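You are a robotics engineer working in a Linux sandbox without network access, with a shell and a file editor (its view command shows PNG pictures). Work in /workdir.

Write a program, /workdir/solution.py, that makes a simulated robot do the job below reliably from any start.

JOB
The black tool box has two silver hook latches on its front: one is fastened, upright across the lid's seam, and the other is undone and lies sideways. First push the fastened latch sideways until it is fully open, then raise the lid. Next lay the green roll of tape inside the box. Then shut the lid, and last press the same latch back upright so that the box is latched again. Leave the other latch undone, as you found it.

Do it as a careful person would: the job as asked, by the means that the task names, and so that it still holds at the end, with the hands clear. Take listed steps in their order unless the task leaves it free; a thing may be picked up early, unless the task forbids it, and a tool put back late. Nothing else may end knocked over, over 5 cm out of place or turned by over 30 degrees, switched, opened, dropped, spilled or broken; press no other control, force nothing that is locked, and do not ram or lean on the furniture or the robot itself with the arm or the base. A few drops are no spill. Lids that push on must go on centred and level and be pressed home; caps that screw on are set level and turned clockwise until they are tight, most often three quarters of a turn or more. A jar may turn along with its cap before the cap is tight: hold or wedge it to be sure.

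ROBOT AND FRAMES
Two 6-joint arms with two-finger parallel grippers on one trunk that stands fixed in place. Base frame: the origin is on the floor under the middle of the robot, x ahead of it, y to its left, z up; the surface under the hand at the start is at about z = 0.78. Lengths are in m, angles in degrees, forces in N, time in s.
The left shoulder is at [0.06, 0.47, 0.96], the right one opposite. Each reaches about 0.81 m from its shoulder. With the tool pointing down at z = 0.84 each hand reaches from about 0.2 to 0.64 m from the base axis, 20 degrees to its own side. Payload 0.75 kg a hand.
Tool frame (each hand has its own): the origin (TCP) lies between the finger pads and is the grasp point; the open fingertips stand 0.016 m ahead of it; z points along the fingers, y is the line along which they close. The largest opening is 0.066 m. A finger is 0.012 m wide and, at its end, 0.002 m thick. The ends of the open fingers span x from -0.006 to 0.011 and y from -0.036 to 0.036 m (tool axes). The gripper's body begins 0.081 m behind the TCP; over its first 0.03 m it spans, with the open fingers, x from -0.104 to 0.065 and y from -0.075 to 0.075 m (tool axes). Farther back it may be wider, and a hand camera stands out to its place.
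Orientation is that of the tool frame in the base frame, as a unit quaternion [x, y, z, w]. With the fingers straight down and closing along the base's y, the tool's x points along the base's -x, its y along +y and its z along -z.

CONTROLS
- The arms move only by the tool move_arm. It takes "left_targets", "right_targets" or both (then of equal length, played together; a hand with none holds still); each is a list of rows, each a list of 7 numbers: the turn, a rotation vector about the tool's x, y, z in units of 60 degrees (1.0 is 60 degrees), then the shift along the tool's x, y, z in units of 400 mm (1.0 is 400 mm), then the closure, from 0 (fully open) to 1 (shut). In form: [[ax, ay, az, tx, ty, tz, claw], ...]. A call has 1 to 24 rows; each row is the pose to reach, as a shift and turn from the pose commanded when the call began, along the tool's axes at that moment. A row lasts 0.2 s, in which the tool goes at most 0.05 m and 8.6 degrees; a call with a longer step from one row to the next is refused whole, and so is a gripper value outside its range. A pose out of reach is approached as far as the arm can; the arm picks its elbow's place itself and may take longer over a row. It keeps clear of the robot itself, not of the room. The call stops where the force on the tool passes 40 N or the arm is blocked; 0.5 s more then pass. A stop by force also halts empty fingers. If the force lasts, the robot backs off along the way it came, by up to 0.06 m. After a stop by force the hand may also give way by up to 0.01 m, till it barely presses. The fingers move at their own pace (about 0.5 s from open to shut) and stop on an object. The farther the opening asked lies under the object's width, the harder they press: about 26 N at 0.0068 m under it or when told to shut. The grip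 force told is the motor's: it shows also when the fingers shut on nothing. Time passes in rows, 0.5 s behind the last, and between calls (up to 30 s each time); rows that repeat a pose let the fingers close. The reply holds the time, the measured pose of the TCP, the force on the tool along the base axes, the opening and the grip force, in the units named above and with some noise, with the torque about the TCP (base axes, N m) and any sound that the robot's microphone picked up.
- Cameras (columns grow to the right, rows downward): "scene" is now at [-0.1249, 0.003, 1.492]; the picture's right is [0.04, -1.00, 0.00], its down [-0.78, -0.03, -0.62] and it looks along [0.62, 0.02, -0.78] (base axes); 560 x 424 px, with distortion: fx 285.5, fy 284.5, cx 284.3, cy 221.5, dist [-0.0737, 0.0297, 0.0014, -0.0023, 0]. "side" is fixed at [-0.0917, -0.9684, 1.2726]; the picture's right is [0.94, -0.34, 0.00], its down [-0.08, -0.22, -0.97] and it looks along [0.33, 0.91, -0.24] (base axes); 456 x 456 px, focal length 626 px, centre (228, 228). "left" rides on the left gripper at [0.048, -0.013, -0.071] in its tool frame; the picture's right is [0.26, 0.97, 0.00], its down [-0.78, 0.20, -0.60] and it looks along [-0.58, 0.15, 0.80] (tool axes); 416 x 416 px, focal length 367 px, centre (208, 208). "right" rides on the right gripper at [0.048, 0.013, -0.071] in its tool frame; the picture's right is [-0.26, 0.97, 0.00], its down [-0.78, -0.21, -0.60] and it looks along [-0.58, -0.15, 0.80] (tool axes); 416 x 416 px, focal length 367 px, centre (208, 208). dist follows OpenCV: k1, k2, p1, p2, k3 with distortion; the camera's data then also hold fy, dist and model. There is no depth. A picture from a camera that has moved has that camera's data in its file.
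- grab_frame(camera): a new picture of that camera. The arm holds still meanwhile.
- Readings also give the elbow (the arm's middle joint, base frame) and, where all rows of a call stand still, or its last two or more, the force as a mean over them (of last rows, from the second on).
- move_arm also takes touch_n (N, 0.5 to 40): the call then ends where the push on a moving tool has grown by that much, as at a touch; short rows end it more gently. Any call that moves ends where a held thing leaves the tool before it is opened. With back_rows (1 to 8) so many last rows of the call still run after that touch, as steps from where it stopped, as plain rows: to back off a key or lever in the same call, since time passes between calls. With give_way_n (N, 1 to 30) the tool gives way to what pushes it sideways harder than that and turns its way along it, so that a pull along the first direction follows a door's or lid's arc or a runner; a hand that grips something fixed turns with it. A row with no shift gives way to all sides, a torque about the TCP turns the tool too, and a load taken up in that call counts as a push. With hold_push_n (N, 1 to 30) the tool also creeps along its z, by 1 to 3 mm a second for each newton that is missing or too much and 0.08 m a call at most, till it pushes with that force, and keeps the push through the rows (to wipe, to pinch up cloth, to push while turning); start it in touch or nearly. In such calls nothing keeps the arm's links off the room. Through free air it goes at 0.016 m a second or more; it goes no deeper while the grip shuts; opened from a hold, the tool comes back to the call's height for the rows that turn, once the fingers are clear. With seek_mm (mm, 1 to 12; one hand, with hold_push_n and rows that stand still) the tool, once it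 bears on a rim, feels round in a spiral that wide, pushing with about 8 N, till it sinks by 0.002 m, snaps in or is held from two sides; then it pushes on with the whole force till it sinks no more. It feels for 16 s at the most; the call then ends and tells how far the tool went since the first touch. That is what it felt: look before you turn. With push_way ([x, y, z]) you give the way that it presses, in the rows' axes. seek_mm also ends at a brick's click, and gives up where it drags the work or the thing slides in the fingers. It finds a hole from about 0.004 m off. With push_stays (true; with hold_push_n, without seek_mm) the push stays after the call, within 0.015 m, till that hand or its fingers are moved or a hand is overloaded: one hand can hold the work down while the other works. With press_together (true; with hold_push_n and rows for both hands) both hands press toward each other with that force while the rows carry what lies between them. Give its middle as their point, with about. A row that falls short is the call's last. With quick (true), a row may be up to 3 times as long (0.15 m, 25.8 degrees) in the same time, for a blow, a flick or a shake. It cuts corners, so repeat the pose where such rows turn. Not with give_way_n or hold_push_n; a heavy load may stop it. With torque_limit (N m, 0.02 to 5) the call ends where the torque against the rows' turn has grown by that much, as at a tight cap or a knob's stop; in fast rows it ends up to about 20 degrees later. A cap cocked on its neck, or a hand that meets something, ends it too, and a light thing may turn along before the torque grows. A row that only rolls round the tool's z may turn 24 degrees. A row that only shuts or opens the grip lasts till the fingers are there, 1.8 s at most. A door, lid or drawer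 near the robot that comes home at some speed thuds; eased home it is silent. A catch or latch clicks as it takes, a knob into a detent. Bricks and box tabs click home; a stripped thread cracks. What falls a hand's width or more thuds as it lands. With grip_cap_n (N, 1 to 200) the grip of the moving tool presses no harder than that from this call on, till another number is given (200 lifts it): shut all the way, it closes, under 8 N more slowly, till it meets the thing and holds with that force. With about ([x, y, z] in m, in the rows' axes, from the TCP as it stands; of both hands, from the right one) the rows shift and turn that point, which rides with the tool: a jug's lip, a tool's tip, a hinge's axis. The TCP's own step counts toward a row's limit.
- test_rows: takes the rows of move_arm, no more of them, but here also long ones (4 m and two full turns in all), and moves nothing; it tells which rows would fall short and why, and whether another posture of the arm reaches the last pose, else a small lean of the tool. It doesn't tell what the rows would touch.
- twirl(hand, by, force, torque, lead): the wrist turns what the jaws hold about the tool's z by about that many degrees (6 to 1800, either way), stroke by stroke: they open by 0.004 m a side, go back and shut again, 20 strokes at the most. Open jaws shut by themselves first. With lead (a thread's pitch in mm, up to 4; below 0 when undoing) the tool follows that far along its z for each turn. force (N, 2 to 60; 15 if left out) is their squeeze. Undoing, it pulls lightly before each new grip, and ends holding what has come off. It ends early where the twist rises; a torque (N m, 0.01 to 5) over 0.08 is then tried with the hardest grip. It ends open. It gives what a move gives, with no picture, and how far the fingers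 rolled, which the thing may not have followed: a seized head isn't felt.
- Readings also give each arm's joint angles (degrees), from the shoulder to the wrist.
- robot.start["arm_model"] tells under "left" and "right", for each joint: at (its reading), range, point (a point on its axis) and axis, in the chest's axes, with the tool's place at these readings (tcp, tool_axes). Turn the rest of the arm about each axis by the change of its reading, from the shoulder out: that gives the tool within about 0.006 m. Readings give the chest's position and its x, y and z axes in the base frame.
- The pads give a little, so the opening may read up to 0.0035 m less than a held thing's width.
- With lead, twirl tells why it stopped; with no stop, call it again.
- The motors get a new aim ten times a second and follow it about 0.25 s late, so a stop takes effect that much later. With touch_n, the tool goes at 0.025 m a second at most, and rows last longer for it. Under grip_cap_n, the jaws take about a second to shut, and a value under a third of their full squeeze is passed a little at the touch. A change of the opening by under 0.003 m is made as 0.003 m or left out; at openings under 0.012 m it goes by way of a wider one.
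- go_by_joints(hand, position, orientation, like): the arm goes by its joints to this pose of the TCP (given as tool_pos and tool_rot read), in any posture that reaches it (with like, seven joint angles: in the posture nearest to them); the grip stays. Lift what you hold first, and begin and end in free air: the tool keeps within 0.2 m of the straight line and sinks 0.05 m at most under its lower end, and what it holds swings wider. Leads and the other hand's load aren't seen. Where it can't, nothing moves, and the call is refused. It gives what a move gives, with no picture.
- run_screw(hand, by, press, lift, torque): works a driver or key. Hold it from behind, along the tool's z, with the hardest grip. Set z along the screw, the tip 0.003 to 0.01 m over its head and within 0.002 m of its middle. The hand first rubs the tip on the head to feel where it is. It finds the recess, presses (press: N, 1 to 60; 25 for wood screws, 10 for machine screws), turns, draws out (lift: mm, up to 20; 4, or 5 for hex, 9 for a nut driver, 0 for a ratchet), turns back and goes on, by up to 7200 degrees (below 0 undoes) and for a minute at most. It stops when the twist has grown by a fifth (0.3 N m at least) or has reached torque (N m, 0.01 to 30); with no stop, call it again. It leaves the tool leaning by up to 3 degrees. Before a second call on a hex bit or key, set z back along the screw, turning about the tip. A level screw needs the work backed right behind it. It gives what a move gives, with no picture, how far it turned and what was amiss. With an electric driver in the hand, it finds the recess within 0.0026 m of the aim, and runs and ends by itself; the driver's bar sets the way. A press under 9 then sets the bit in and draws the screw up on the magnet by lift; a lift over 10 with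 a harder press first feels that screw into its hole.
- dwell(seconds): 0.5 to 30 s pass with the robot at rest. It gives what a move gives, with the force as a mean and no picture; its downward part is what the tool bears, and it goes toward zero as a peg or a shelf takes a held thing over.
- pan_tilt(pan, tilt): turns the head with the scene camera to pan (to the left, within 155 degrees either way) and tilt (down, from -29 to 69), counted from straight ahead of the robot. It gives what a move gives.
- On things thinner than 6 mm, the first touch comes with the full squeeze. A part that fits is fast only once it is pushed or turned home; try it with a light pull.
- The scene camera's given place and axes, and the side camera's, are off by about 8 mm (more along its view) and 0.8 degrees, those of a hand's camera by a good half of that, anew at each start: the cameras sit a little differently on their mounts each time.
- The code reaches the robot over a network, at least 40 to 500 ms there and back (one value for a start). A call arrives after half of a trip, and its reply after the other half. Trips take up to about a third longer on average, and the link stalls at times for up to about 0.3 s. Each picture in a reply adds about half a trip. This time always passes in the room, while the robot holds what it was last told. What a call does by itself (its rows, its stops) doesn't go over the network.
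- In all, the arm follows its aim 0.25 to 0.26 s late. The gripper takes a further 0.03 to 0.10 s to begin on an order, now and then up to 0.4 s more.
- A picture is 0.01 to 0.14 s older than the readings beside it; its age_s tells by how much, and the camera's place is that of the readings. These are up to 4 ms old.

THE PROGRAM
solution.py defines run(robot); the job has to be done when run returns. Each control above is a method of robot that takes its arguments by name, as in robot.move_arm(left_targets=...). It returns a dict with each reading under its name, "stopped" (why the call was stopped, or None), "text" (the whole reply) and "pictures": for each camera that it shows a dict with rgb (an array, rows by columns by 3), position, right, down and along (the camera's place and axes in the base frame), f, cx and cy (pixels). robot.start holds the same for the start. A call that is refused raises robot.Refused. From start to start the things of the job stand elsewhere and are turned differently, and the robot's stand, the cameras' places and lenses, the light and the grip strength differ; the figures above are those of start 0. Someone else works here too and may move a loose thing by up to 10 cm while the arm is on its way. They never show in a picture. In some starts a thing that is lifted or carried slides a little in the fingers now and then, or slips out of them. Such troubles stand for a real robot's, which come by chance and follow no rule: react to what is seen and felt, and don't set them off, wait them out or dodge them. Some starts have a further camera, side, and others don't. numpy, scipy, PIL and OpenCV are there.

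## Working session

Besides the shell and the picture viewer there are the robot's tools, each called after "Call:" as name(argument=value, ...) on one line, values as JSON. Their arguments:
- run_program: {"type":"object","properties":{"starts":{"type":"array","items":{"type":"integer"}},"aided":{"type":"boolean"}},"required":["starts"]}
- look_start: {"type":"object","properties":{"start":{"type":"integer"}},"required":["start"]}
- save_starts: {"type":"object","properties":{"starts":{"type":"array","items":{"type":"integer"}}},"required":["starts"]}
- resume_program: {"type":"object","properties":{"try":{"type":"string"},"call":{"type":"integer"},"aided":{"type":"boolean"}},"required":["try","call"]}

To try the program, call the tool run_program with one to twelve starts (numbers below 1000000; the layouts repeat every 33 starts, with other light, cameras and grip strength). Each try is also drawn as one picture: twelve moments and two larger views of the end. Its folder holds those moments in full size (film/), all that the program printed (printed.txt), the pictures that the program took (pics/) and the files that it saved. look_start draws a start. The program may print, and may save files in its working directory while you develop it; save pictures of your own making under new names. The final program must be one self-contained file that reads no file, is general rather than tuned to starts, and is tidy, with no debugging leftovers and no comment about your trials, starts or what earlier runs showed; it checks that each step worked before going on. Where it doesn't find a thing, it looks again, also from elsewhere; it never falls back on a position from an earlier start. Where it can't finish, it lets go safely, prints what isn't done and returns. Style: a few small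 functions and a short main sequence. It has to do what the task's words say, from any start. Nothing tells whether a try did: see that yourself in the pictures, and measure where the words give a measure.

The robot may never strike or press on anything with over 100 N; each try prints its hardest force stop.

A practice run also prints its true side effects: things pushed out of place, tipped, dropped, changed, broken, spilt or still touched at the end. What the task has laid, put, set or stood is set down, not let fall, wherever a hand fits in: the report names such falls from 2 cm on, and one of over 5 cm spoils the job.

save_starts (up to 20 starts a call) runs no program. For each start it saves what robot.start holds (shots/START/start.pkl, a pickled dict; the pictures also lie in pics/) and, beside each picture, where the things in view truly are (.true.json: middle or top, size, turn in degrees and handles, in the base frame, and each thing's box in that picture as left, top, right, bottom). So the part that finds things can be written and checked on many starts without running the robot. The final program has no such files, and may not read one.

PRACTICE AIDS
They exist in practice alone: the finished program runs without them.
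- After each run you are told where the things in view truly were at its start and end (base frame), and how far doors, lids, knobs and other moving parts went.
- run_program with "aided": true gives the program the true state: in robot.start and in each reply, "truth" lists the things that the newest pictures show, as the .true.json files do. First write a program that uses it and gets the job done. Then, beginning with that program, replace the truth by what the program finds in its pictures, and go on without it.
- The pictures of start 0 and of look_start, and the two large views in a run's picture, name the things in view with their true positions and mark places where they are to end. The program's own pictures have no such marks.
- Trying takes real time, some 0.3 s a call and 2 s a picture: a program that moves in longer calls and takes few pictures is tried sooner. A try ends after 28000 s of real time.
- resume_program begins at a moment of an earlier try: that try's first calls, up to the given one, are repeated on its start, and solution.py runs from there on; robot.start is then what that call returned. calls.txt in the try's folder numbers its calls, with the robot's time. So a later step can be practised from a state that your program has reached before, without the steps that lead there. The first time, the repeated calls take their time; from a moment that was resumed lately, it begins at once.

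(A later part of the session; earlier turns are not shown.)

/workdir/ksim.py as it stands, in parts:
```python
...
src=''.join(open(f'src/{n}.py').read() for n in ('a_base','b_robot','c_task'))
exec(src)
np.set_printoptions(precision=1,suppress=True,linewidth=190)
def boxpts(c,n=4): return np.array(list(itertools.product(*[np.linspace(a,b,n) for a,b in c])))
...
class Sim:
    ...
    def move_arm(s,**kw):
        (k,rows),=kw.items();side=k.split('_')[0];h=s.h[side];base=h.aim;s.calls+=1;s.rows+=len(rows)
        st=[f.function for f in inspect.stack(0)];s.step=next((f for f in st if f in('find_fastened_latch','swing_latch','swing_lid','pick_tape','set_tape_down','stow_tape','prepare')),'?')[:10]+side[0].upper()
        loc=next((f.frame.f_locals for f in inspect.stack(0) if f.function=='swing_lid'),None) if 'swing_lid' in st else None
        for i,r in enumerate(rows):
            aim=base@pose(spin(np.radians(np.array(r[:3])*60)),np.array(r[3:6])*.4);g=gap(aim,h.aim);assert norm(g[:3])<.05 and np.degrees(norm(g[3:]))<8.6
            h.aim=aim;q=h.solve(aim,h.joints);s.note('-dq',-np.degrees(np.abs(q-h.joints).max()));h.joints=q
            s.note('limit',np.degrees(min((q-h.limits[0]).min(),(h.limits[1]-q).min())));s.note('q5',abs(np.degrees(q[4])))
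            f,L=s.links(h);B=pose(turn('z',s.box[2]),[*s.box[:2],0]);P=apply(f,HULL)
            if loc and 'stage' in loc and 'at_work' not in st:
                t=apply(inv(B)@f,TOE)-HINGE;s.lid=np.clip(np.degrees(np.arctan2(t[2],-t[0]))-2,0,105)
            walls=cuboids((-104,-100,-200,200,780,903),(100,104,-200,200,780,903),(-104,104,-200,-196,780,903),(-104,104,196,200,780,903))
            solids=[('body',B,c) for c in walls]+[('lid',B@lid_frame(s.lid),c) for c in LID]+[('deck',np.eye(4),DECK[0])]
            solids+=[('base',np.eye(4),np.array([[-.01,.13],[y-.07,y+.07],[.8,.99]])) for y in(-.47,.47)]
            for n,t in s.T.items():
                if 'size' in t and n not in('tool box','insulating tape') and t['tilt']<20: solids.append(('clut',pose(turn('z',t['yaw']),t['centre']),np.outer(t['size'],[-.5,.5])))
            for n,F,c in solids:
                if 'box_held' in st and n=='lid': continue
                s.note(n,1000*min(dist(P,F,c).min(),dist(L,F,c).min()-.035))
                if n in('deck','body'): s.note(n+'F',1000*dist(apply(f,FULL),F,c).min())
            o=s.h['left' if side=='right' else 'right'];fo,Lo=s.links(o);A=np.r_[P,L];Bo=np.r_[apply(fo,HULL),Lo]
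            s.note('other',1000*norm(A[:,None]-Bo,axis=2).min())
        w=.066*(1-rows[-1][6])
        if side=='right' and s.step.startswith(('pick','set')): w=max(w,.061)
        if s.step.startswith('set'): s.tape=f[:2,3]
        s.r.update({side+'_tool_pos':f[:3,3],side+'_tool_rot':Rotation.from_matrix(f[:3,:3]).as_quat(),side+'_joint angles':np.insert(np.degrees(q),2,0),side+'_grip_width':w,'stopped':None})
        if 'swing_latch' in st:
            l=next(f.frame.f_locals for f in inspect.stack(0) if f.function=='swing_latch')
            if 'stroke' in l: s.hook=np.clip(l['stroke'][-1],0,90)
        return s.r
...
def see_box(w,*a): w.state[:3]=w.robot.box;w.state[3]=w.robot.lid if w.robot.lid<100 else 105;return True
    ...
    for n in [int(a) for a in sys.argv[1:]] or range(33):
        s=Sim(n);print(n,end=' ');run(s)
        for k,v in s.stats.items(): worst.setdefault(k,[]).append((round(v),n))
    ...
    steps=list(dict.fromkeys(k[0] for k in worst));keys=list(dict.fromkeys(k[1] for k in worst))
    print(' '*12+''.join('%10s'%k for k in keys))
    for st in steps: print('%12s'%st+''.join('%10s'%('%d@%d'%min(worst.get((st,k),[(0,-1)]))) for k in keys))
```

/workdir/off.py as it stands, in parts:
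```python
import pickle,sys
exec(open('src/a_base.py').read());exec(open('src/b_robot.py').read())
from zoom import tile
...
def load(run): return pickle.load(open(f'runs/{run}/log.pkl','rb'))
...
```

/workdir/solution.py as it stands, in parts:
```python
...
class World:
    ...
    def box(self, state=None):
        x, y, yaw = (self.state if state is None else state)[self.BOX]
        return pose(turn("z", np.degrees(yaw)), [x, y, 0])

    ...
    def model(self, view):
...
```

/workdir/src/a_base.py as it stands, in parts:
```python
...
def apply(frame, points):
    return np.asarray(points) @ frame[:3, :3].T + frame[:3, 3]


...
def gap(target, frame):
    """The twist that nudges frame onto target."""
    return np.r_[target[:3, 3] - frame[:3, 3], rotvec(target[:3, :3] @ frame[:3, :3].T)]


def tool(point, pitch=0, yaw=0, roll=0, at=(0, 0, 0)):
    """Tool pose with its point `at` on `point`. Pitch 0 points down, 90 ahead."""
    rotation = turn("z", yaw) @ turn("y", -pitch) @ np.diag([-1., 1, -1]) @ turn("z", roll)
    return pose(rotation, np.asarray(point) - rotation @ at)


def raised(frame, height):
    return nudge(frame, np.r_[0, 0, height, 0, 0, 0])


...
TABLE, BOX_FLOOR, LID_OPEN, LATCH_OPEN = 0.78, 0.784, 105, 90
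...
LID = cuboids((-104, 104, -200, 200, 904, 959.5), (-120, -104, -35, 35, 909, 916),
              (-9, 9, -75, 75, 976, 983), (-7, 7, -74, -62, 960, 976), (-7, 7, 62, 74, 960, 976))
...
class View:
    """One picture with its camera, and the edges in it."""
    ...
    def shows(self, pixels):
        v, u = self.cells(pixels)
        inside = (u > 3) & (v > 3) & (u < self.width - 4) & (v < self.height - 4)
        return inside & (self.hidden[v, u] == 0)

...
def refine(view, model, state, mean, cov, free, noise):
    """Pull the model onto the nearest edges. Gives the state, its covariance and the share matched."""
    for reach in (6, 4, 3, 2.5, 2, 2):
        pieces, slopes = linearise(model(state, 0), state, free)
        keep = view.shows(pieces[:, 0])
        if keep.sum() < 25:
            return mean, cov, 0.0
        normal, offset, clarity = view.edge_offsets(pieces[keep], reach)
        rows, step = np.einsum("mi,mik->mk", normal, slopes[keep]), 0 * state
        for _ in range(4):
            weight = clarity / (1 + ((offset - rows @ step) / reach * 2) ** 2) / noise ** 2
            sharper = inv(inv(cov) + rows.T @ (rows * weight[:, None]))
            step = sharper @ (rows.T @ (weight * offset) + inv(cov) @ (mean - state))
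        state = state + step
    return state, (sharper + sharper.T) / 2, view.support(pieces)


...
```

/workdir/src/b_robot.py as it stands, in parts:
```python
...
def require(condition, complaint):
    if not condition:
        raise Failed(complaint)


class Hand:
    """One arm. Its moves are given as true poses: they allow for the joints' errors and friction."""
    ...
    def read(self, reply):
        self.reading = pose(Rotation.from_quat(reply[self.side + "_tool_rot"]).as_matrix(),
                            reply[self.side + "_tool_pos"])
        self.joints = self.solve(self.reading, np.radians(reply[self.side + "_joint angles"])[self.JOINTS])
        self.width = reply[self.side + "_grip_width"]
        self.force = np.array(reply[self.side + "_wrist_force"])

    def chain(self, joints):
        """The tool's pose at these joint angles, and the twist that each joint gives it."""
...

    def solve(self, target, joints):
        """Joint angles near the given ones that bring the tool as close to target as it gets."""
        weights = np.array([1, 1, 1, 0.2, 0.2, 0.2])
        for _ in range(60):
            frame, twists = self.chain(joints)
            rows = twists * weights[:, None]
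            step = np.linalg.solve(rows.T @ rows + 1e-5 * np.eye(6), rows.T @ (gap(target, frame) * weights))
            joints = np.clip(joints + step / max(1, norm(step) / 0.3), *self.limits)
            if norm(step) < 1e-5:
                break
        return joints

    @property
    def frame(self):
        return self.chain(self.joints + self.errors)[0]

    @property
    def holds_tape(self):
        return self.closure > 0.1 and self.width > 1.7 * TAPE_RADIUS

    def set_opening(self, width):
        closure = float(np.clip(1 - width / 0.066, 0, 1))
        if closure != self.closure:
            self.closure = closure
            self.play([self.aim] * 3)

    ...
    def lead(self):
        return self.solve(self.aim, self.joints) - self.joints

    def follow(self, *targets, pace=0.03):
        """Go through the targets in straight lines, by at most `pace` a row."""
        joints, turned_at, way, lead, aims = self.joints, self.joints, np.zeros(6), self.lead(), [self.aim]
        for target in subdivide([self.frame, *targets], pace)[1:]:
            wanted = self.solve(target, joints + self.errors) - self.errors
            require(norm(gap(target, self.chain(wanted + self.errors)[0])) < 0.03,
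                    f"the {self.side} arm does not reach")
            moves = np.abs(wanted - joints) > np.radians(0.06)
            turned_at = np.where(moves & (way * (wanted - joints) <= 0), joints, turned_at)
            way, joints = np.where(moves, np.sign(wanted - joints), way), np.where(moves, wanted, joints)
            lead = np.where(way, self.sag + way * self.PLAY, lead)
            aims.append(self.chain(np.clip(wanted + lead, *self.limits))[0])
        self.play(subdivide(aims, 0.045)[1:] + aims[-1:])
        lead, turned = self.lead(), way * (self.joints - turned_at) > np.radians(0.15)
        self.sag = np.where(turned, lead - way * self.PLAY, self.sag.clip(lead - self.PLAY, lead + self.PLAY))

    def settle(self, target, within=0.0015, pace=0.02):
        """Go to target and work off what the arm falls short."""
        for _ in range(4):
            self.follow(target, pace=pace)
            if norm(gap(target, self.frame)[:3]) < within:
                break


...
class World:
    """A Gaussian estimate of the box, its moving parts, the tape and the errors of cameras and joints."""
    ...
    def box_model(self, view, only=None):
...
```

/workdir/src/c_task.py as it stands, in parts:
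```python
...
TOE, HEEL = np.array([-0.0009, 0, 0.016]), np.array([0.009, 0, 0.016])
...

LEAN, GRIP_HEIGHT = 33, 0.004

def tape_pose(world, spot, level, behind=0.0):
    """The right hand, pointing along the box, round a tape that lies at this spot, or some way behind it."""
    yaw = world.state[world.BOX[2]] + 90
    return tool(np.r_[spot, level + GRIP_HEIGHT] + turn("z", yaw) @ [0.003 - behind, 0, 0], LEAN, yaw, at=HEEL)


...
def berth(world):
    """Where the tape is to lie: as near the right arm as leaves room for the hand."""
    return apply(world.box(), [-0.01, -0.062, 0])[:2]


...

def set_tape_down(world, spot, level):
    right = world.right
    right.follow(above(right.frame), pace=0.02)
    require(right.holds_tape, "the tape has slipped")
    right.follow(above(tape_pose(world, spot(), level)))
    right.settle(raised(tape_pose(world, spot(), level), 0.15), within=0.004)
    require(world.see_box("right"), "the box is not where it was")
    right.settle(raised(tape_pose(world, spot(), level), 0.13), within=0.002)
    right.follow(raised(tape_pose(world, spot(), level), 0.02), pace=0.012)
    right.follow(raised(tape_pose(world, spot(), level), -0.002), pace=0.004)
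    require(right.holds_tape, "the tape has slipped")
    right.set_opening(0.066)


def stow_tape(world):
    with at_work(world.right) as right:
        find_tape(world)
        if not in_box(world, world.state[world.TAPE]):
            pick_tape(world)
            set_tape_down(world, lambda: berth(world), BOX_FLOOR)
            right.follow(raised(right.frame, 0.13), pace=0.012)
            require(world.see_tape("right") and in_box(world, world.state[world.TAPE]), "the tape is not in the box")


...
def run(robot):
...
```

```bash
cd /workdir && python3 - <<'E'
s=open('ksim.py').read()
s=s.replace("""        loc=next(""","""        fr=[f for f in inspect.stack(0) if f.filename=='<string>' and f.lineno>OFF];s.step=f"{s.step} {fr[0].lineno-OFF}"
        loc=next(""")
s=s.replace("exec(src)\n","exec(src);OFF=sum(open(f'src/{n}.py').read().count('\\n') for n in ('a_base','b_robot'))\n")
s=s.replace("""' '*12+''.join('%10s'""","""' '*16+''.join('%9s'""").replace("""'%12s'%st+''.join('%10s'""","""'%16s'%st+''.join('%9s'""")
s=s.replace("print(n,end=' ');run(s)","print(n,end=' ');run(s)").replace("exec(src);","exec(src.replace('print(\"Done','str(\"Done'));")
open('ksim.py','w').write(s)
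s=open('src/c_task.py').read()
old=s[s.index('def set_tape_down'):s.index('def stow_tape')]
new='''def set_tape_down(world):
    def target(height, behind=0.0):
        return raised(tape_pose(world, berth(world), BOX_FLOOR, behind), height)
    right = world.right
    right.follow(raised(right.frame, 0.16), pace=0.02)
    require(right.holds_tape, "the tape has slipped")
    right.follow(target(0.16, 0.09))
    require(world.see_box("right"), "the box is not where it was")
    right.follow(target(0.135, 0.04), target(0.11), pace=0.015)
    world.see_box("right")
    right.settle(target(0.1), within=0.002)
    right.follow(target(0.02), pace=0.012)
    right.follow(target(-0.002), pace=0.004)
    require(right.holds_tape, "the tape has slipped")
    right.set_opening(0.066)
    right.follow(target(0.11), target(0.135, 0.04), pace=0.012)


'''
s=s.replace(old,new)
s=s.replace('''            set_tape_down(world, lambda: berth(world), BOX_FLOOR)
            right.follow(raised(right.frame, 0.13), pace=0.012)
''','''            set_tape_down(world)
''')
open('src/c_task.py','w').write(s)
E
time python3 ksim.py 0 3 5 10 13 19 22 25 32; cat -n src/c_task.py | sed -n '18,27p;55,150p'
```

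```text
0 3 5 10 13 stow_tape, try 1: the right arm does not reach
stow_tape, try 2: the right arm does not reach
stow_tape, try 3: the right arm does not reach
stow_tape, try 4: the right arm does not reach
Stopped (giving up). Not done: lay the tape in the box, shut the lid, fasten the latch
19 22 25 32 82 653
                      -dq    limit       q5     body    bodyF      lid     deck    deckF     base     clut    other
     prepareL 33   -10@19    16@22   100@19    281@5   296@19   208@32    355@5    371@5    203@0    390@0     86@5
     prepareR 33   -30@13    16@13     94@0    270@5   274@19    213@5    316@0    332@0    169@0    383@3   285@13
  find_fasteL 54   -12@13    24@25    72@13    213@0    213@0    161@0    200@0    215@0   153@13    402@0   197@25
  find_fasteL 24     -4@5    24@25    72@13    213@0    213@0    161@0    200@0    215@0   153@13    402@0   197@25
  find_fasteL 25   -12@13     24@0    86@10    260@5    271@5    207@5    278@5    293@5   180@13    405@0   229@25
  swing_latcR 72   -12@10     35@0    76@19   229@25   237@25     0@-1    299@3    309@3   173@19    346@0   239@13
  swing_latcR 74      0@0    37@13    76@19   229@25   237@25     0@-1    299@3    309@3   195@22    346@0   239@13
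  swing_latcR 75    -8@19    34@13    45@19    129@0    143@0     0@-1    222@3    221@3   186@13    243@0   196@22
  swing_latcR 76    -2@10    34@13    39@19     97@0    111@0     0@-1    194@3    190@3   186@13    216@0   198@22
  swing_latcR 77     -1@0    33@13    32@19    57@10     71@0     0@-1    160@3    152@3   184@13    183@0   206@22
  swing_latcL 54   -12@13    24@25    72@13    213@0    213@0    161@0    200@0    215@0   153@13    402@0   131@25
 swing_latcL 102    -6@13    20@25    50@13     70@0     69@0     39@0      9@0     18@0   157@13    290@0    47@25
 swing_latcL 109     -1@0    21@25    47@13     70@0     71@0     41@0     11@3     20@0   190@13    291@0    16@25
 swing_latcL 111     -1@0    21@25    48@13     82@0     81@0     47@0     61@0     72@0   192@25    294@0    17@25
 swing_latcL 112    -2@13    21@25    49@13     92@5     92@5     57@5     70@0     81@0   193@25    307@0    28@25
  swing_latcL 24   -11@25    13@25    52@13    116@0    115@0     81@0     79@0     90@0   194@25    328@0    57@10
  swing_latcL 25   -33@25     24@0    72@13    218@5    232@5    179@5   228@25   238@25    180@3    405@0    99@25
  swing_latcR 24    -6@13    32@13    32@19    57@10     71@0     0@-1    160@3    152@3   183@13    183@0   184@22
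  swing_latcR 25   -15@13     32@0    60@19   188@25   202@25     0@-1    273@3    280@3    169@0    311@0   213@22
  swing_latcR 26      0@0     32@0     94@0   285@19   281@19     0@-1    316@0    332@0    169@0    413@3    540@0
  swing_lidL 135   -13@32    21@13    48@25    187@0    180@0     60@0    161@0    161@0    57@13    322@0   298@25
  swing_lidL 137    -8@13    13@13    44@25     98@0    113@0     29@0     17@0     17@0    19@13    296@0   301@25
  swing_lidL 139      0@0    15@13    44@25     98@0    113@0     29@0     17@0     17@0    37@13    296@0   328@19
  swing_lidL 140    -3@13    15@13    41@25     69@0     84@0      8@0     15@3     14@3    40@13    276@0   312@19
  swing_lidL 142   -18@13    16@13    10@13     67@0     79@0      8@0     15@3     14@3    35@13    276@0   281@19
   swing_lidL 24     -5@3     24@3    42@25     85@0    100@0     19@0     16@3     15@3     62@3    287@0   290@25
   swing_lidL 25   -13@32     24@0     48@5    176@5    170@5     57@5    168@3    165@3    100@3    311@0   296@25
   swing_lidL 26      0@0     24@0    102@0   282@22    298@0   139@32    356@0    372@0    203@0    405@0    540@0
  pick_tapeR 186   -11@19     35@5     59@3    250@0    264@0   115@19    259@3    264@3    162@3    315@0   334@22
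  pick_tapeR 188     -9@3    38@25     21@3     62@0     62@0    62@19    41@22     29@3    108@3    125@0   335@22
  pick_tapeR 192     -7@3    37@10     20@3     52@0     52@0    57@19    32@22     25@3    109@3    114@0   425@22
  pick_tapeR 193     -1@0    35@13     19@3     32@0     32@0    33@19    30@22    24@22    111@3     95@0   405@22
  pick_tapeR 194      0@0    35@13     19@3     32@0     32@0    33@19    30@22    24@22    123@3     95@0   405@22
 set_tape_dR 202    -11@3    37@13     19@3     47@0     47@0    34@19    45@22    33@22    125@3    109@0   324@22
 set_tape_dR 204   -11@22    34@22     38@3     92@0    108@0    49@19    171@3    169@3   184@10    188@0   205@13
 set_tape_dR 206   -15@13     4@13    37@19    48@13    45@13     55@0    150@3    133@3   169@10    143@0   159@22
 set_tape_dR 208    -8@13     5@22    35@19    42@13    36@13     53@0    141@3    124@3   169@10    135@0   167@22
 set_tape_dR 209    -4@22     0@13    25@19    14@13    13@13    41@13     78@3     67@3   168@10     69@0   186@22
 set_tape_dR 210    -1@19     2@22    23@19     15@0     15@0     42@0     68@3     61@3   168@10     53@0   249@22
 set_tape_dR 212      0@0     2@22    23@19     15@0     15@0     42@0     68@3     61@3   168@10     53@0   266@22
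 set_tape_dR 213   -10@22     3@22    24@19     15@0     15@0     42@0     73@3     63@3   168@10     61@0   169@22
   stow_tapeR 24   -18@10    10@10    38@19     58@0     71@0     62@0    164@3    154@3   169@10    164@0   137@22
   stow_tapeR 25   -29@10     32@0    59@19   177@22   192@22    101@3    270@3    274@3    169@0    284@0   164@22
    18	    """However the work ends: back off along the fingers, rise clear of the box and park, open."""
    19	    sag = hand.sag
    20	    try:
    21	        yield hand
    22	    finally:
    23	        hand.sag, free = sag, drawn_back(hand.frame, back)
    24	        hand.follow(free, above(free), pace=0.02)
    25	        hand.follow(PARK[hand.side], pace=0.04)
    26	        hand.set_opening(0.066)
    27	
    55	    return world.see_latch(hook)
    56	
    57	
    58	def find_fastened_latch(world):
    59	    with at_work(world.left):
    60	        world.latch = next((hook for hook in (0, 1) if face_latch(world, hook) < LATCH_OPEN / 2), None)
    61	    require(world.latch is not None, "no latch is fastened")
    62	
    63	
    64	@contextmanager
    65	def box_held(world):
    66	    """Press on the lid with the right hand: the box is so light that it would slide before the latch turns."""
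    67	    def on_lid(offset, pitch):
    68	        spot = apply(world.box(), np.add([0.02, -0.16, LID[0, 2, 1]], offset))
    69	        x, y, _ = spot - right.points[0]
    70	        return tool(spot, pitch, np.degrees(np.arctan2(y, x)), at=HEEL)
    71	    with at_work(world.right) as right:
    72	        right.follow(on_lid([-0.03, -0.09, 0.1], 15), pace=0.04)
    73	        require(world.see_box("right"), "the box is not where it was")
    74	        right.set_opening(0)
    75	        right.follow(on_lid([0, 0, 0.03], 30))
    76	        right.follow(on_lid([0, 0, -0.002], 30), pace=0.01)
    77	        right.play(subdivide([right.aim, raised(right.aim, -0.04)], 0.005))
    78	        yield
    79	
    80	
    81	def latch_pose(world, degrees, way, off=0.0):
    82	    """A fingertip of the open left hand on the latch's tab, on the side from which it turns this way."""
    83	    if way > 0:
    84	        # At first the finger keeps in front of the pin that the hook catches.
    85	        shift = [-np.interp(degrees, [15, 45], [0.0095, 0.005]) - off, 0, 0.0065]
    86	        point, pitch, yaw = turn("x", degrees) @ [0, -0.008, 0.038] + shift, 45, -10
    87	    else:
    88	        shift = [-0.004 - off, 0, -0.013 * np.sin(np.radians(degrees))]
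    89	        point, pitch, yaw = turn("x", degrees) @ [0, -0.012, 0.038] + shift, 55, 5
    90	    return world.box() @ tool(PIVOTS[world.latch] + point, pitch, yaw, at=TOE + [0, 0.0335 * way, 0])
    91	
    92	
    93	def swing_latch(world, goal):
    94	    """Push the latch round to the goal in short strokes, measuring it after each."""
    95	    def measure():
    96	        world.loosen(world.BOX, [0.002, 0.003, 0.6])
    97	        return world.see_latch(world.latch)
    98	    way = 1 if goal else -1
    99	    with box_held(world), at_work(world.left, back=0.04) as left:
   100	        finger = face_latch(world, world.latch) - 16 * way
   101	        for off in (0.03, 0):
   102	            left.settle(latch_pose(world, finger, way, off))
   103	            angle = measure()
   104	        for _ in range(8):
   105	            left_to_go = way * (goal - angle)
   106	            if left_to_go < 2.5:
   107	                break
   108	            stroke = np.linspace(finger, angle + way * min(left_to_go + 6, 34), 7)
   109	            left.follow(*[latch_pose(world, degrees, way) for degrees in stroke[1:]], pace=0.005)
   110	            finger, angle = stroke[-1], measure()
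   111	        left.follow(latch_pose(world, angle - 14 * way, way), pace=0.005)
   112	        left.follow(latch_pose(world, angle - 14 * way, way, 0.02), pace=0.01)
   113	        require(abs(measure() - goal) < 4, "the latch has not come round")
   114	
   115	
   116	# ---------------------------------------------------------------- the lid
   117	
   118	CAGE = 0.034
   119	
   120	
   121	def lip_pose(world, degrees):
   122	    """The left hand with the lid's lip loose between its fingers, so that the lid can fall neither way."""
   123	    swerve, rise, height = (np.interp(degrees, [0, LID_OPEN], ends) for ends in ([15, 38], [-5, 48], [0.025, 0.03]))
   124	    rotation = turn("y", -rise) @ tool([0, 0, 0], 90, -swerve, 90)[:3, :3]
   125	    upper_tip = LID[0, :, 0] * [1, 0, 1] + [-0.005, 0, height]
   126	    return world.box() @ lid_frame(degrees) @ pose(rotation, upper_tip - rotation @ (TOE + [0, CAGE / 2, 0]))
   127	
   128	
   129	def swing_lid(world, goal):
   130	    """Ease the lid up or down to the goal."""
   131	    start = world.state[world.LID]
   132	    if abs(start - goal) < 5:
   133	        return
   134	    with at_work(world.left, back=0.05) as left:
   135	        left.follow(above(drawn_back(lip_pose(world, start), 0.07)), pace=0.04)
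   136	        for distance in (0.06, 0.03):
   137	            left.settle(drawn_back(lip_pose(world, start), distance), within=0.003)
   138	            require(world.see_box("left"), "the lid is not where it was")
   139	        left.set_opening(CAGE)
   140	        left.settle(lip_pose(world, start), pace=0.008)
   141	        for stage in np.linspace(start, goal, 25)[1:].reshape(4, -1):
   142	            left.follow(*[lip_pose(world, degrees) for degrees in stage], pace=0.01)
   143	            world.expect(world.LID, stage[-1], 3)
   144	            world.loosen(world.BOX, [0.001, 0.001, 0.3])
   145	            world.see_box("left")
   146	    survey(world)
   147	    require(abs(world.state[world.LID] - goal) < 5, "the lid has not followed")
   148	
   149	
   150	# ---------------------------------------------------------------- the tape
real	0m18.789s
user	0m18.546s
sys	0m0.444s
```

```bash
cd /workdir && python3 - <<'E'
s=open('src/c_task.py').read()
s=s.replace('''        spot = apply(world.box(), np.add([0.02, -0.16, LID[0, 2, 1]], offset))
        x, y, _ = spot - right.points[0]
        return tool(spot, pitch, np.degrees(np.arctan2(y, x)), at=HEEL)
''','''        return world.box() @ tool(np.add([0.025, -0.165, LID[0, 2, 1]], offset), pitch, 75, at=HEEL)
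''')
s=s.replace("LEAN, GRIP_HEIGHT = 33, 0.004","LEAN, GRIP_HEIGHT = 36, 0.004")
s=s.replace("[-0.01, -0.062, 0]","[-0.01, -0.056, 0]")
s=s.replace('''    right.follow(target(0.135, 0.04), target(0.11), pace=0.015)
    world.see_box("right")
    right.settle(target(0.1), within=0.002)
    right.follow(target(0.02), pace=0.012)
''','''    right.follow(target(0.11, 0.04), pace=0.015)
    world.see_box("right")
    right.settle(target(0.09, 0.03), within=0.002)
    right.follow(target(0.04), target(0.02), pace=0.008)
''')
s=s.replace("right.follow(target(0.11), target(0.135, 0.04), pace=0.012)","right.follow(target(0.04), target(0.09, 0.03), target(0.16, 0.09), pace=0.01)")
s=s.replace("[15, 38]","[15, 34]").replace("(0.06, 0.03)","(0.055, 0.028)").replace("start), 0.07)","start), 0.055)")
open('src/c_task.py','w').write(s)
E
time python3 ksim.py
```

```text
0 1 2 3 4 5 6 7 8 9 10 11 12 13 14 15 16 17 18 swing_latch, try 1: the left arm does not reach
swing_latch, try 2: the left arm does not reach
swing_latch, try 3: the left arm does not reach
swing_latch, try 4: the left arm does not reach
Stopped (giving up). Not done: open the latch, raise the lid, lay the tape in the box, shut the lid, fasten the latch
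19 20 21 22 23 24 25 26 27 28 29 30 31 32 82 670
                      -dq    limit       q5     body    bodyF      lid     deck    deckF     base     clut    other
     prepareL 33   -13@18    16@18   100@17    281@5   295@20   208@32    355@1   370@17    203@0   388@31     86@5
     prepareR 33   -30@13    16@13     94@0    270@5   274@18    213@5    316@0    332@0    169@0    383@3   285@13
  find_fasteL 54   -12@13    24@25    72@13    213@0    213@0    161@0    200@0    215@0   153@13    402@0   190@18
  find_fasteL 24     -4@5    24@25    72@13    213@0    213@0    161@0    200@0    215@0   153@13    402@0   190@18
  find_fasteL 25   -12@13     24@0    86@10    260@5    271@5    207@5    278@5    293@5   180@13    405@0   219@18
  swing_latcR 70   -12@13    31@25    77@19    246@0    257@0     0@-1    301@3    310@3   172@19    338@0   131@18
  swing_latcR 72      0@0    31@25    77@19    246@0    257@0     0@-1    301@3    310@3   191@25    338@0   137@18
  swing_latcR 73     -7@0    33@22    48@19    136@0    148@0     0@-1    227@3    224@3   183@10    229@0    80@18
  swing_latcR 74     -2@8    33@22    42@19    106@0    117@0     0@-1    199@3    193@3   183@10    199@0    73@18
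  swing_latcR 75     -1@0    32@22    35@19     71@0     81@0     0@-1    166@3    156@3   182@10    164@0    72@18
  swing_latcL 54   -12@13    24@25    72@13   133@18   132@18    93@18   103@18   115@18   153@13    402@0    87@18
 swing_latcL 100    -6@13    19@18    50@13     70@0     69@0     39@0      9@0     18@0   151@13    290@0    55@18
 swing_latcL 107     -1@0    18@18    47@13     70@0     71@0     41@0     11@3     20@0   172@13    291@0     53@0
 swing_latcL 109     -1@0    18@18    48@13     82@0     81@0     47@0     61@0     72@0   174@13    294@0     53@0
 swing_latcL 110    -2@13    19@18    49@13     92@5     92@5     57@5     70@0     81@0   176@13    307@0     61@5
  swing_latcL 24   -11@25    13@25    52@13    116@0    115@0     81@0     79@0     90@0   178@13    328@0     85@0
  swing_latcL 25   -33@25     24@0    72@13    218@5    232@5    179@5   228@17   238@17   172@13    405@0   148@25
  swing_latcR 24    -7@22    30@22    35@19     71@0     81@0     0@-1    166@3    156@3   180@22    164@0    72@18
  swing_latcR 25   -18@22     32@0    60@19   195@25   208@25     0@-1    276@3    281@3    169@0    296@1   100@18
  swing_latcR 26      0@0     32@0     94@0   284@18   281@19     0@-1    316@0    332@0    169@0    413@1   153@18
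  swing_lidL 133    -12@8    21@13    49@25    174@0    167@0     57@0    161@0    161@0    60@13    320@0   292@25
  swing_lidL 135    -8@13    13@13     47@5     96@0    111@0     35@0     17@0     16@3    21@13    301@0   296@25
  swing_lidL 137      0@0    15@13     47@5     96@0    111@0     35@0     17@0     16@3    38@13    301@0   316@19
  swing_lidL 138    -3@13    15@13     44@5     69@0     84@0     13@0     15@3     14@3    40@13    282@0   303@19
  swing_lidL 140   -13@13    16@13    13@13     67@0     80@0     13@0     15@3     14@3    36@13    282@0   275@19
   swing_lidL 24    -8@13    13@13    45@25     85@0    100@0     26@0     16@3     15@3    23@13    293@0   290@25
   swing_lidL 25    -12@8     24@0     51@5    176@5    170@5     66@5    168@3    165@3    67@13    319@0   296@25
   swing_lidL 26      0@0     24@0    102@0    282@8    298@0   139@32    356@0    372@0    203@0    405@0    540@0
  pick_tapeR 184    -12@1    34@25     56@3    237@6    253@6   107@29   250@27    258@3   127@12    312@0   341@22
  pick_tapeR 186     -9@3    26@12     23@3     56@6     56@6    70@19    31@27    15@27    58@12    129@0   343@22
  pick_tapeR 190     -6@3    26@12     23@3     44@6     44@6    64@19    20@27    10@27    58@12    117@0   432@22
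  pick_tapeR 191     -1@0    26@12     21@3     28@6     28@6    40@19    20@27    10@27    58@12     98@0   412@22
  pick_tapeR 192      0@0    27@12     21@3     28@6     28@6    40@19    21@27    11@27    58@12     98@0   412@22
 set_tape_dR 200    -10@3    27@12     21@3     45@6     45@6    40@29    37@27    20@27    58@12    111@0   331@22
 set_tape_dR 202   -11@22    34@22     35@3     86@0    101@0     7@29   161@27   161@27    81@12    183@0   205@13
 set_tape_dR 204    -4@13    21@13    32@19     29@0     41@0     54@0    142@3    126@3   174@10    139@0   195@22
 set_tape_dR 206     -2@0    18@13    29@19     21@0     23@0     49@0    126@3    109@3   172@10    124@0   199@22
 set_tape_dR 207    -4@13     2@13    23@19     15@0     15@0     42@0     77@3     65@3   168@10     66@0   205@22
 set_tape_dR 208     -1@5     0@13    21@19     15@0     15@0     42@0     67@3     61@3   168@10     51@0   249@22
 set_tape_dR 210      0@0     0@13    21@19     15@0     15@0     42@0     67@3     61@3   168@10     51@0   266@22
 set_tape_dR 211    -5@13     1@13    21@19     15@0     15@0     42@0     70@3     62@3   168@10     56@0   200@22
   stow_tapeR 24     -5@8    34@22    38@19     86@0    101@0     71@0    177@3    170@3   184@10    183@0   175@13
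   stow_tapeR 25   -14@22     32@0    55@19   184@25   199@25    102@3    264@3    269@3    169@0    284@1   198@22
real	0m58.655s
user	0m58.315s
sys	0m0.448s
```

```bash
cd /workdir && python3 - <<'E'
s=open('src/b_robot.py').read()
old=s[s.index('    def solve(self'):s.index('    @property\n    def frame')]
new='''    def solve(self, target, joints, errors=0):
        """Joint readings near the given ones that bring the tool as close to target as it gets."""
        weights, (low, high) = np.array([1, 1, 1, 0.2, 0.2, 0.2]), self.limits
        for _ in range(60):
            frame, twists = self.chain(joints + errors)
            rows, short = twists * weights[:, None], gap(target, frame) * weights
            rows[:, np.where(short @ rows > 0, joints >= high, joints <= low)] = 0
            step = np.linalg.solve(rows.T @ rows + (1e-5 + 0.1 * norm(short)) * np.eye(6), short @ rows)
            joints = np.clip(joints + step / max(1, norm(step) / 0.3), low, high)
            if norm(step) < 1e-5:
                break
        return joints

    def reaches(self, target):
        nearest = self.chain(self.solve(target, self.joints, self.errors) + self.errors)[0]
        return norm(gap(target, nearest)[:3]) < 0.01

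'''
s=s.replace(old,new)
s=s.replace('''            wanted = self.solve(target, joints + self.errors) - self.errors
            require(norm(gap(target, self.chain(wanted + self.errors)[0])) < 0.03,
                    f"the {self.side} arm does not reach")
''','''            wanted = self.solve(target, joints, self.errors)
''')
s=s.replace('''        for _ in range(4):
            self.follow(target, pace=pace)
            if norm(gap(target, self.frame)[:3]) < within:
                break
''','''        for _ in range(4):
            self.follow(target, pace=pace)
            short = norm(gap(target, self.frame)[:3])
            if short < within:
                return
        require(short < within + 0.008, f"the {self.side} hand does not get there")
''')
open('src/b_robot.py','w').write(s)
s=open('src/c_task.py').read()
s=s.replace("right.follow(target(0.16, 0.09))","right.follow(target(0.16, 0.24), target(0.16, 0.09))")
s=s.replace('''    right.follow(target(0.11, 0.04), pace=0.015)
''','''    require(right.reaches(target(0)), "the box is out of reach")
    right.follow(target(0.11, 0.04), pace=0.015)
''')
open('src/c_task.py','w').write(s)
E
cat > src/z_dev.py <<'E'


# ---------------------------------------------------------------- dev harness
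import pickle, time, base64, sys
np.set_printoptions(precision=1, suppress=True, linewidth=200)
TRUTH, LOG, MOVES, CHECK, NOTES = {}, [], [], {}, []
def say(*a):
    NOTES.append(' '.join(str(x) for x in a))
class Spy:
    def __init__(s, robot):
        s.r = robot; s.start = robot.start; s.Refused = robot.Refused; s.n = 0; s.note(robot.start); s.last=robot.start
    def note(s, r):
        for t in r.get('truth') or []: TRUTH[t['name']] = t
    def __getattr__(s, name):
        def call(**kw):
            r = getattr(s.r, name)(**kw); s.note(r); s.n += 1
            if name != 'grab_frame' and 'time' in r: s.last = r
            odd = [l for l in r['text'].split('\n') if not l.startswith(('time', 'left_', 'right_', 'chest', 'head', 'left joints', 'right joints'))]
            if odd and name not in ('grab_frame',): print('   !!', s.n, name, odd); say('   !!', s.n, name, odd)
            return r
        return call
def tru():
    g = lambda n: TRUTH.get(n, {})
    return 'T h %s l %s b %s %s t %s %s' % (g('right tool box hook').get('now'), g('tool box lid').get('now'), g('tool box').get('centre',[0,0])[:2], g('tool box').get('yaw'), g('insulating tape').get('centre'), g('insulating tape').get('tilt'))
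def where():
    f = sys._getframe(2)
    while f and f.f_code.co_name in ('follow', 'settle', 'play', 'dfollow', 'dlearn', 'see_box', 'see_tape', 'see_latch', 'dlatch', 'measure', 'dtape'): f = f.f_back
    return f.f_code.co_name[:12] if f else ''
def draw(view, model, state, name, k=2):
    uv = model(state, 0)(state)[:, 0]
    im = cv2.resize((255 * (view.rgb[..., ::-1] / 255.) ** .6).astype(np.uint8), None, fx=k, fy=k, interpolation=cv2.INTER_CUBIC)
    for (u, v), ok in zip(uv, view.shows(uv)):
        if ok: cv2.circle(im, (int((u + .5) * k), int((v + .5) * k)), 1, (0, 255, 0), -1)
    cv2.imwrite(name, im)
_snap, _learn, _fit, _latch, _tape = World.snap, World.learn, fit, World.see_latch, World.see_tape
LAST = []
def fit(*a, **k):
    LAST[:] = _fit(*a, **k); return tuple(LAST)
def snap(s, camera):
    cov = s.cov.copy(); v = _snap(s, camera); v.n = s.robot.n; v.name = camera; s_view[:] = [v]
    LOG.append(dict(n=v.n, camera=camera, state=s.state.copy(), cov=cov, truth=dict(TRUTH), picture=v.picture, where=where(),
                    hands={k: dict(joints=h.joints, mount=h.mount, width=h.width, closure=h.closure) for k, h in s.hands.items()}))
    return v
s_view = []
def dlearn(s, view, model, *a, **k):
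    before = {k: h.frame for k, h in s.hands.items()}; b0 = s.box(); t = time.time()
    m = _learn(s, view, model, *a, **k)
    d = gap(inv(s.box()) @ s.hands[view.name].frame, inv(b0) @ before[view.name])[:3] * 1000 if view.name in before else ''
    say('  look', view.n, where(), view.name, 'match %.2f' % LAST[2], '' if m else 'REJECTED', 'shift', d, s.state[3], s.state[:3] * [1000, 1000, 1], s.state[6:8] * 1000, '%.1fs' % (time.time() - t), tru())
    draw(view, model, LAST[0], 'fit_%03d.jpg' % view.n); LOG[-1].update(after=LAST[0].copy(), match=LAST[2])
    return m
def dlatch(s, hook):
    a = _latch(s, hook); say('     latch %.1f' % a, TRUTH.get('right tool box hook', {}).get('now')); LOG[-1]['latch'] = a
    draw(s_view[0], s.box_model(s_view[0]), s.state, 'fit_%03d.jpg' % s_view[0].n); return a
def dtape(s, camera):
    a = _tape(s, camera); say('     tape', s.robot.n, camera, a, s.state[6:8] * 1000, tru()); return a
World.snap, World.learn, World.see_latch, World.see_tape = snap, dlearn, dlatch, dtape
_follow = Hand.follow
def dfollow(s, *t, **k):
    q0 = s.joints.copy()
    try: _follow(s, *t, **k)
    finally:
        MOVES.append(dict(n=s.robot.n, side=s.side, q0=q0, q=s.joints.copy(), lead=s.lead(), F=s.force, err=gap(s.frame, t[-1]), sag=s.sag.copy()))
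        say('move', s.robot.n, where(), s.side, 'err', gap(s.frame, t[-1])[:3] * 1000, 'F', s.force, 'w %.1f' % (s.width * 1000), 'lead', np.degrees(s.lead()), tru())
Hand.follow = dfollow
_vi = View.__init__
def vi(s, picture): _vi(s, picture); s.picture = picture
View.__init__ = vi
def checkpoint(world, name):
    d = {k: v for k, v in world.__dict__.items() if k not in ('robot', 'hands', 'left', 'right')}
    CHECK[name] = pickle.loads(pickle.dumps((world.robot.n, d, {s: {k: v for k, v in h.__dict__.items() if k != 'robot'} for s, h in world.hands.items()}, dict(TRUTH))))
    say('CHECKPOINT', name, world.robot.n)
def restored(robot):
    n, d, hands, t = pickle.loads(base64.b64decode(SAVED)); w = World.__new__(World); w.__dict__.update(d); w.robot = robot; robot.n = n; w.hands = {}; TRUTH.update(t)
    for s, hd in hands.items():
        h = w.hands[s] = Hand.__new__(Hand); h.__dict__.update(hd); h.robot = robot
    w.left, w.right = w.hands.values()
    return w
_attempt, COUNT = attempt, [0]
def attempt(world, *a, **k):
    COUNT[0] += 1
    if COUNT[0] < globals().get('FIRST', 0): return
    checkpoint(world, str(COUNT[0])); return _attempt(world, *a, **k)
_run = run
def run(robot):
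    global World, prepare
    spy = Spy(robot); W = World
    if 'SAVED' in globals():
        w = restored(spy); World = type('W', (W,), {'__new__': lambda c, r: w}); prepare = lambda w: None
    try: _run(spy)
    finally:
        pickle.dump(dict(start={k: v for k, v in robot.start.items() if k != 'pictures'}, log=LOG, moves=MOVES), open('log.pkl', 'wb'))
        pickle.dump(CHECK, open('check.pkl', 'wb')); open('notes.txt', 'w').write('\n'.join(NOTES) + '\n')
        print('calls', spy.n, 'time', spy.last['time'], 'low matches', [(e['n'], round(e['match'], 2)) for e in LOG if e.get('match', 1) < 0.72])
E
cat > mk.sh <<'E'
#!/bin/sh
cat src/a_base.py src/b_robot.py src/c_task.py "$@" src/z_dev.py > solution.py
E
cat > embed.py <<'E'
import sys,pickle,base64
c=pickle.load(open(f'runs/{sys.argv[1]}/check.pkl','rb'))[sys.argv[2]]
open('solution.py','a').write('\nFIRST=%s\nSAVED=%r\n'%(sys.argv[2],base64.b64encode(pickle.dumps(c))));print('call',c[0])
E
./mk.sh; python3 ksim.py 13 18 22 29 | cut -c1-120
```

```text
13 18 22 29 82 680
                      -dq    limit       q5     body    bodyF      lid     deck    deckF     base     clut    other
     prepareL 33   -13@18    16@18   101@13   281@29   297@29   215@29   356@13   372@13   203@13   397@13   103@18
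     prepareR 33   -30@13    16@13    94@13   271@18   274@18   216@18   316@13   332@13   169@13   501@13   285@13
  find_fasteL 54   -12@13    27@18    72@13   213@13   213@13   161@13   200@13   215@13   153@13   433@13   190@18
  find_fasteL 24    -4@18    28@18    72@13   213@13   213@13   161@13   200@13   215@13   153@13   446@13   190@18
  find_fasteL 25   -12@13    24@13    86@13   266@22   273@22   212@22   278@18   293@18   180@13   425@13   219@18
  swing_latcR 70   -12@13    34@18    79@29   246@13   257@13     0@-1   308@29   315@29   173@29   444@13   235@22
  swing_latcR 72     0@13    35@22    79@29   246@13   257@13     0@-1   312@29   315@29   192@22   444@13   235@22
  swing_latcR 73    -7@13    33@22    51@29   136@13   148@13     0@-1   244@29   234@29   183@22   367@13   197@22
  swing_latcR 74    -2@13    33@22    45@29   106@13   117@13     0@-1   218@29   205@29   183@22   340@13   200@22
  swing_latcR 75    -1@13    32@22    39@29    71@13    81@13     0@-1   188@29   170@29   182@22   309@13   211@22
  swing_latcL 54   -12@13    27@18    72@13   213@13   213@13   161@13   200@13   215@13   153@13   433@13   151@13
 swing_latcL 100    -6@13    20@18    50@13    70@13    69@13    39@13     9@13    18@13   151@13   362@13    73@13
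 swing_latcL 107    -1@13    18@18    47@13    70@13    71@13    41@13    11@13    20@13   172@13   364@13    53@13
 swing_latcL 109    -1@13    18@18    48@13    82@13    81@13    47@13    61@13    72@13   174@13   373@13    53@13
 swing_latcL 110    -2@13    19@18    49@13    92@22    92@22    57@22    70@13    81@13   176@13   385@13    61@22
  swing_latcL 24   -13@18     9@18    52@13   116@13   115@13    81@13    79@13    90@13   178@13   404@13    85@13
  swing_latcL 25   -34@18    24@13    72@13   222@22   236@18   183@22   227@18   237@18   172@13   425@13   155@22
  swing_latcR 24    -7@22    30@22    39@29    71@13    81@13     0@-1   188@29   170@29   180@22   309@13   185@22
  swing_latcR 25   -18@22    32@13    62@29   197@18   209@18     0@-1   287@29   287@29   169@13   428@13   213@22
  swing_latcR 26     0@13    32@13    94@13   284@18   284@18     0@-1   316@13   332@13   169@13   657@13   540@13
  swing_lidL 133   -12@22    21@13    55@22   174@13   167@13    57@13   161@13   161@13    60@13   322@13   291@18
  swing_lidL 135    -8@13    13@13    51@22    96@13   111@13    35@13    17@13    16@18    21@13   302@13   296@18
  swing_lidL 137     0@13    15@13    51@22    96@13   111@13    35@13    17@13    16@18    38@13   302@13   338@18
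  swing_lidL 138    -3@13    15@13    48@22    69@13    84@13    13@13    15@18    14@22    40@13   282@13   328@18
  swing_lidL 140   -13@13    16@13    13@13    67@13    80@13    13@13    15@22    14@22    36@13   282@13   261@18
   swing_lidL 24    -8@13    13@13    50@22    85@13   100@13    26@13    16@18    15@18    23@13   294@13   288@18
   swing_lidL 25   -12@22    24@13    55@22   177@22   171@22    67@18   168@13   165@13    67@13   324@13   290@18
   swing_lidL 26     0@13    24@13   102@13   282@22   298@13   161@22   356@13   372@13   203@13   425@13   540@13
  pick_tapeR 184   -11@18    35@22    58@22   259@22   271@29   107@29   254@22   259@22   166@22   535@13   341@22
  pick_tapeR 186    -6@22    35@29    25@22    83@22    80@29    70@29    38@22    29@22   148@22   385@13   343@22
  pick_tapeR 190    -4@22    33@29    24@22    74@22    70@29    65@29    30@22    26@22   149@22   376@13   432@22
  pick_tapeR 191    -1@13    31@29    23@22    51@22    48@29    40@29    28@22    24@22   150@22   353@13   412@22
  pick_tapeR 192     0@13    31@29    23@22    51@22    48@29    40@29    28@22    24@22   159@22   353@13   412@22
 set_tape_dR 200    -7@22    33@29    24@22    62@22    59@29    40@29    41@22    30@22   161@22   361@13   331@22
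 set_tape_dR 202    -8@13    34@22    41@13    86@13   101@13    43@29   174@22   168@22   168@29   329@13   205@13
 set_tape_dR 205    -4@13    21@13    37@29    29@13    41@13    54@13   156@29   140@29   175@13   262@13   195@22
 set_tape_dR 207    -2@13    18@13    35@29    21@13    23@13    49@13   140@29   125@29   174@13   242@13   199@22
 set_tape_dR 208    -4@13     2@13    28@29    15@13    15@13    42@13    96@29    89@29   172@13   180@13   205@22
 set_tape_dR 209    -1@18     0@13    26@29    15@13    15@13    42@13    89@29    85@29   174@13   170@13   249@22
 set_tape_dR 211     0@13     0@13    26@29    15@13    15@13    42@13    89@29    85@29   174@13   170@13   266@22
 set_tape_dR 212    -5@13     1@13    27@29    15@13    15@13    42@13    91@29    86@29   172@13   174@13   200@22
   stow_tapeR 24    -5@13    34@22    42@29    86@13   101@13    71@13   195@29   182@29   184@22   329@13   175@13
   stow_tapeR 25   -14@22    32@13    57@29   185@18   201@18   106@29   274@29   274@29   169@13   424@13   198@22
```

Call:
run_program(starts=[0], aided=true)

```text
start 0: the program ran to its end; ended at 220 s after 128 calls; force stops 0; side effects: none; picture: runs/011_start0/film.png
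truly, at the start (base frame, m): right tool box hook middle [0.279, 0.032, 0.905], turned to 0.0 degrees (shut 0.0, open 90.0); tool box lid middle [0.388, 0.15, 0.947], turned to -0.0 degrees (shut 0.0, open 105.0); insulating tape middle [0.409, -0.116, 0.789], turned -10.0 degrees; left tool box hook middle [0.279, 0.238, 0.875], turned to 90.0 degrees (shut 0.0, open 90.0); tool box middle [0.39, 0.15, 0.841], turned -90.0 degrees; spare heating element middle [0.578, 0.109, 0.793], turned 60.0 degrees; steel parts dish middle [0.57, 0.28, 0.801], turned -90.0 degrees; stick of solder middle [0.59, 0.17, 0.782], turned -84.0 degrees; soldering iron rest middle [0.569, -0.03, 0.8], turned -90.0 degrees
truly, at the end (base frame, m): right tool box hook middle [0.261, 0.021, 0.875], turned to 90.0 degrees (shut 0.0, open 90.0); tool box lid middle [0.545, 0.161, 0.998], turned to 105.0 degrees (shut 0.0, open 105.0); insulating tape middle [0.409, -0.116, 0.789], turned -10.0 degrees; tool box top [0.37, 0.159, 0.784], turned -89.0 degrees; left tool box hook middle [0.258, 0.245, 0.875], turned to 90.0 degrees (shut 0.0, open 90.0); tool box middle [0.37, 0.159, 0.841], turned -89.0 degrees; tin of nuts middle [0.535, 0.4, 0.8], turned -90.0 degrees
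truly, parts that move: right tool box hook turns from 0 (shut) to 90 (open) degrees: 0 at the start, 0 to 90 on the way, 90 at the end; tool box lid turns from 0 (shut) to 105 (open) degrees: -0 at the start, -0 to 105 on the way, 105 at the end; left tool box hook turns from 0 (shut) to 90 (open) degrees: 90 at the start, 90 to 90 on the way, 90 at the end; amplifier treble knob turns from -135 (shut) to 135 (open) degrees: -0 at the start, -0 to -0 on the way, -0 at the end; amplifier bass knob turns from -135 (shut) to 135 (open) degrees: -0 at the start, -0 to -0 on the way, -0 at the end; amplifier volume knob turns from -135 (shut) to 135 (open) degrees: -0 at the start, -0 to -0 on the way, -0 at the end; test bulb switch turns from -11 (shut) to 11 (open) degrees: -11 at the start, -11 to -11 on the way, -11 at the end
swing_latch, try 1: the latch is not to be seen
stow_tape, try 1: the tape is not where it was
stow_tape, try 2: the tape is not where it was
stow_tape, try 3: the tape is not where it was
stow_tape, try 4: the tape is not where it was
Stopped (giving up). Not done: lay the tape in the box, shut the lid, fasten the latch
calls 128 time 220.4 low matches [(85, 0.71), (89, 0.55)]
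```

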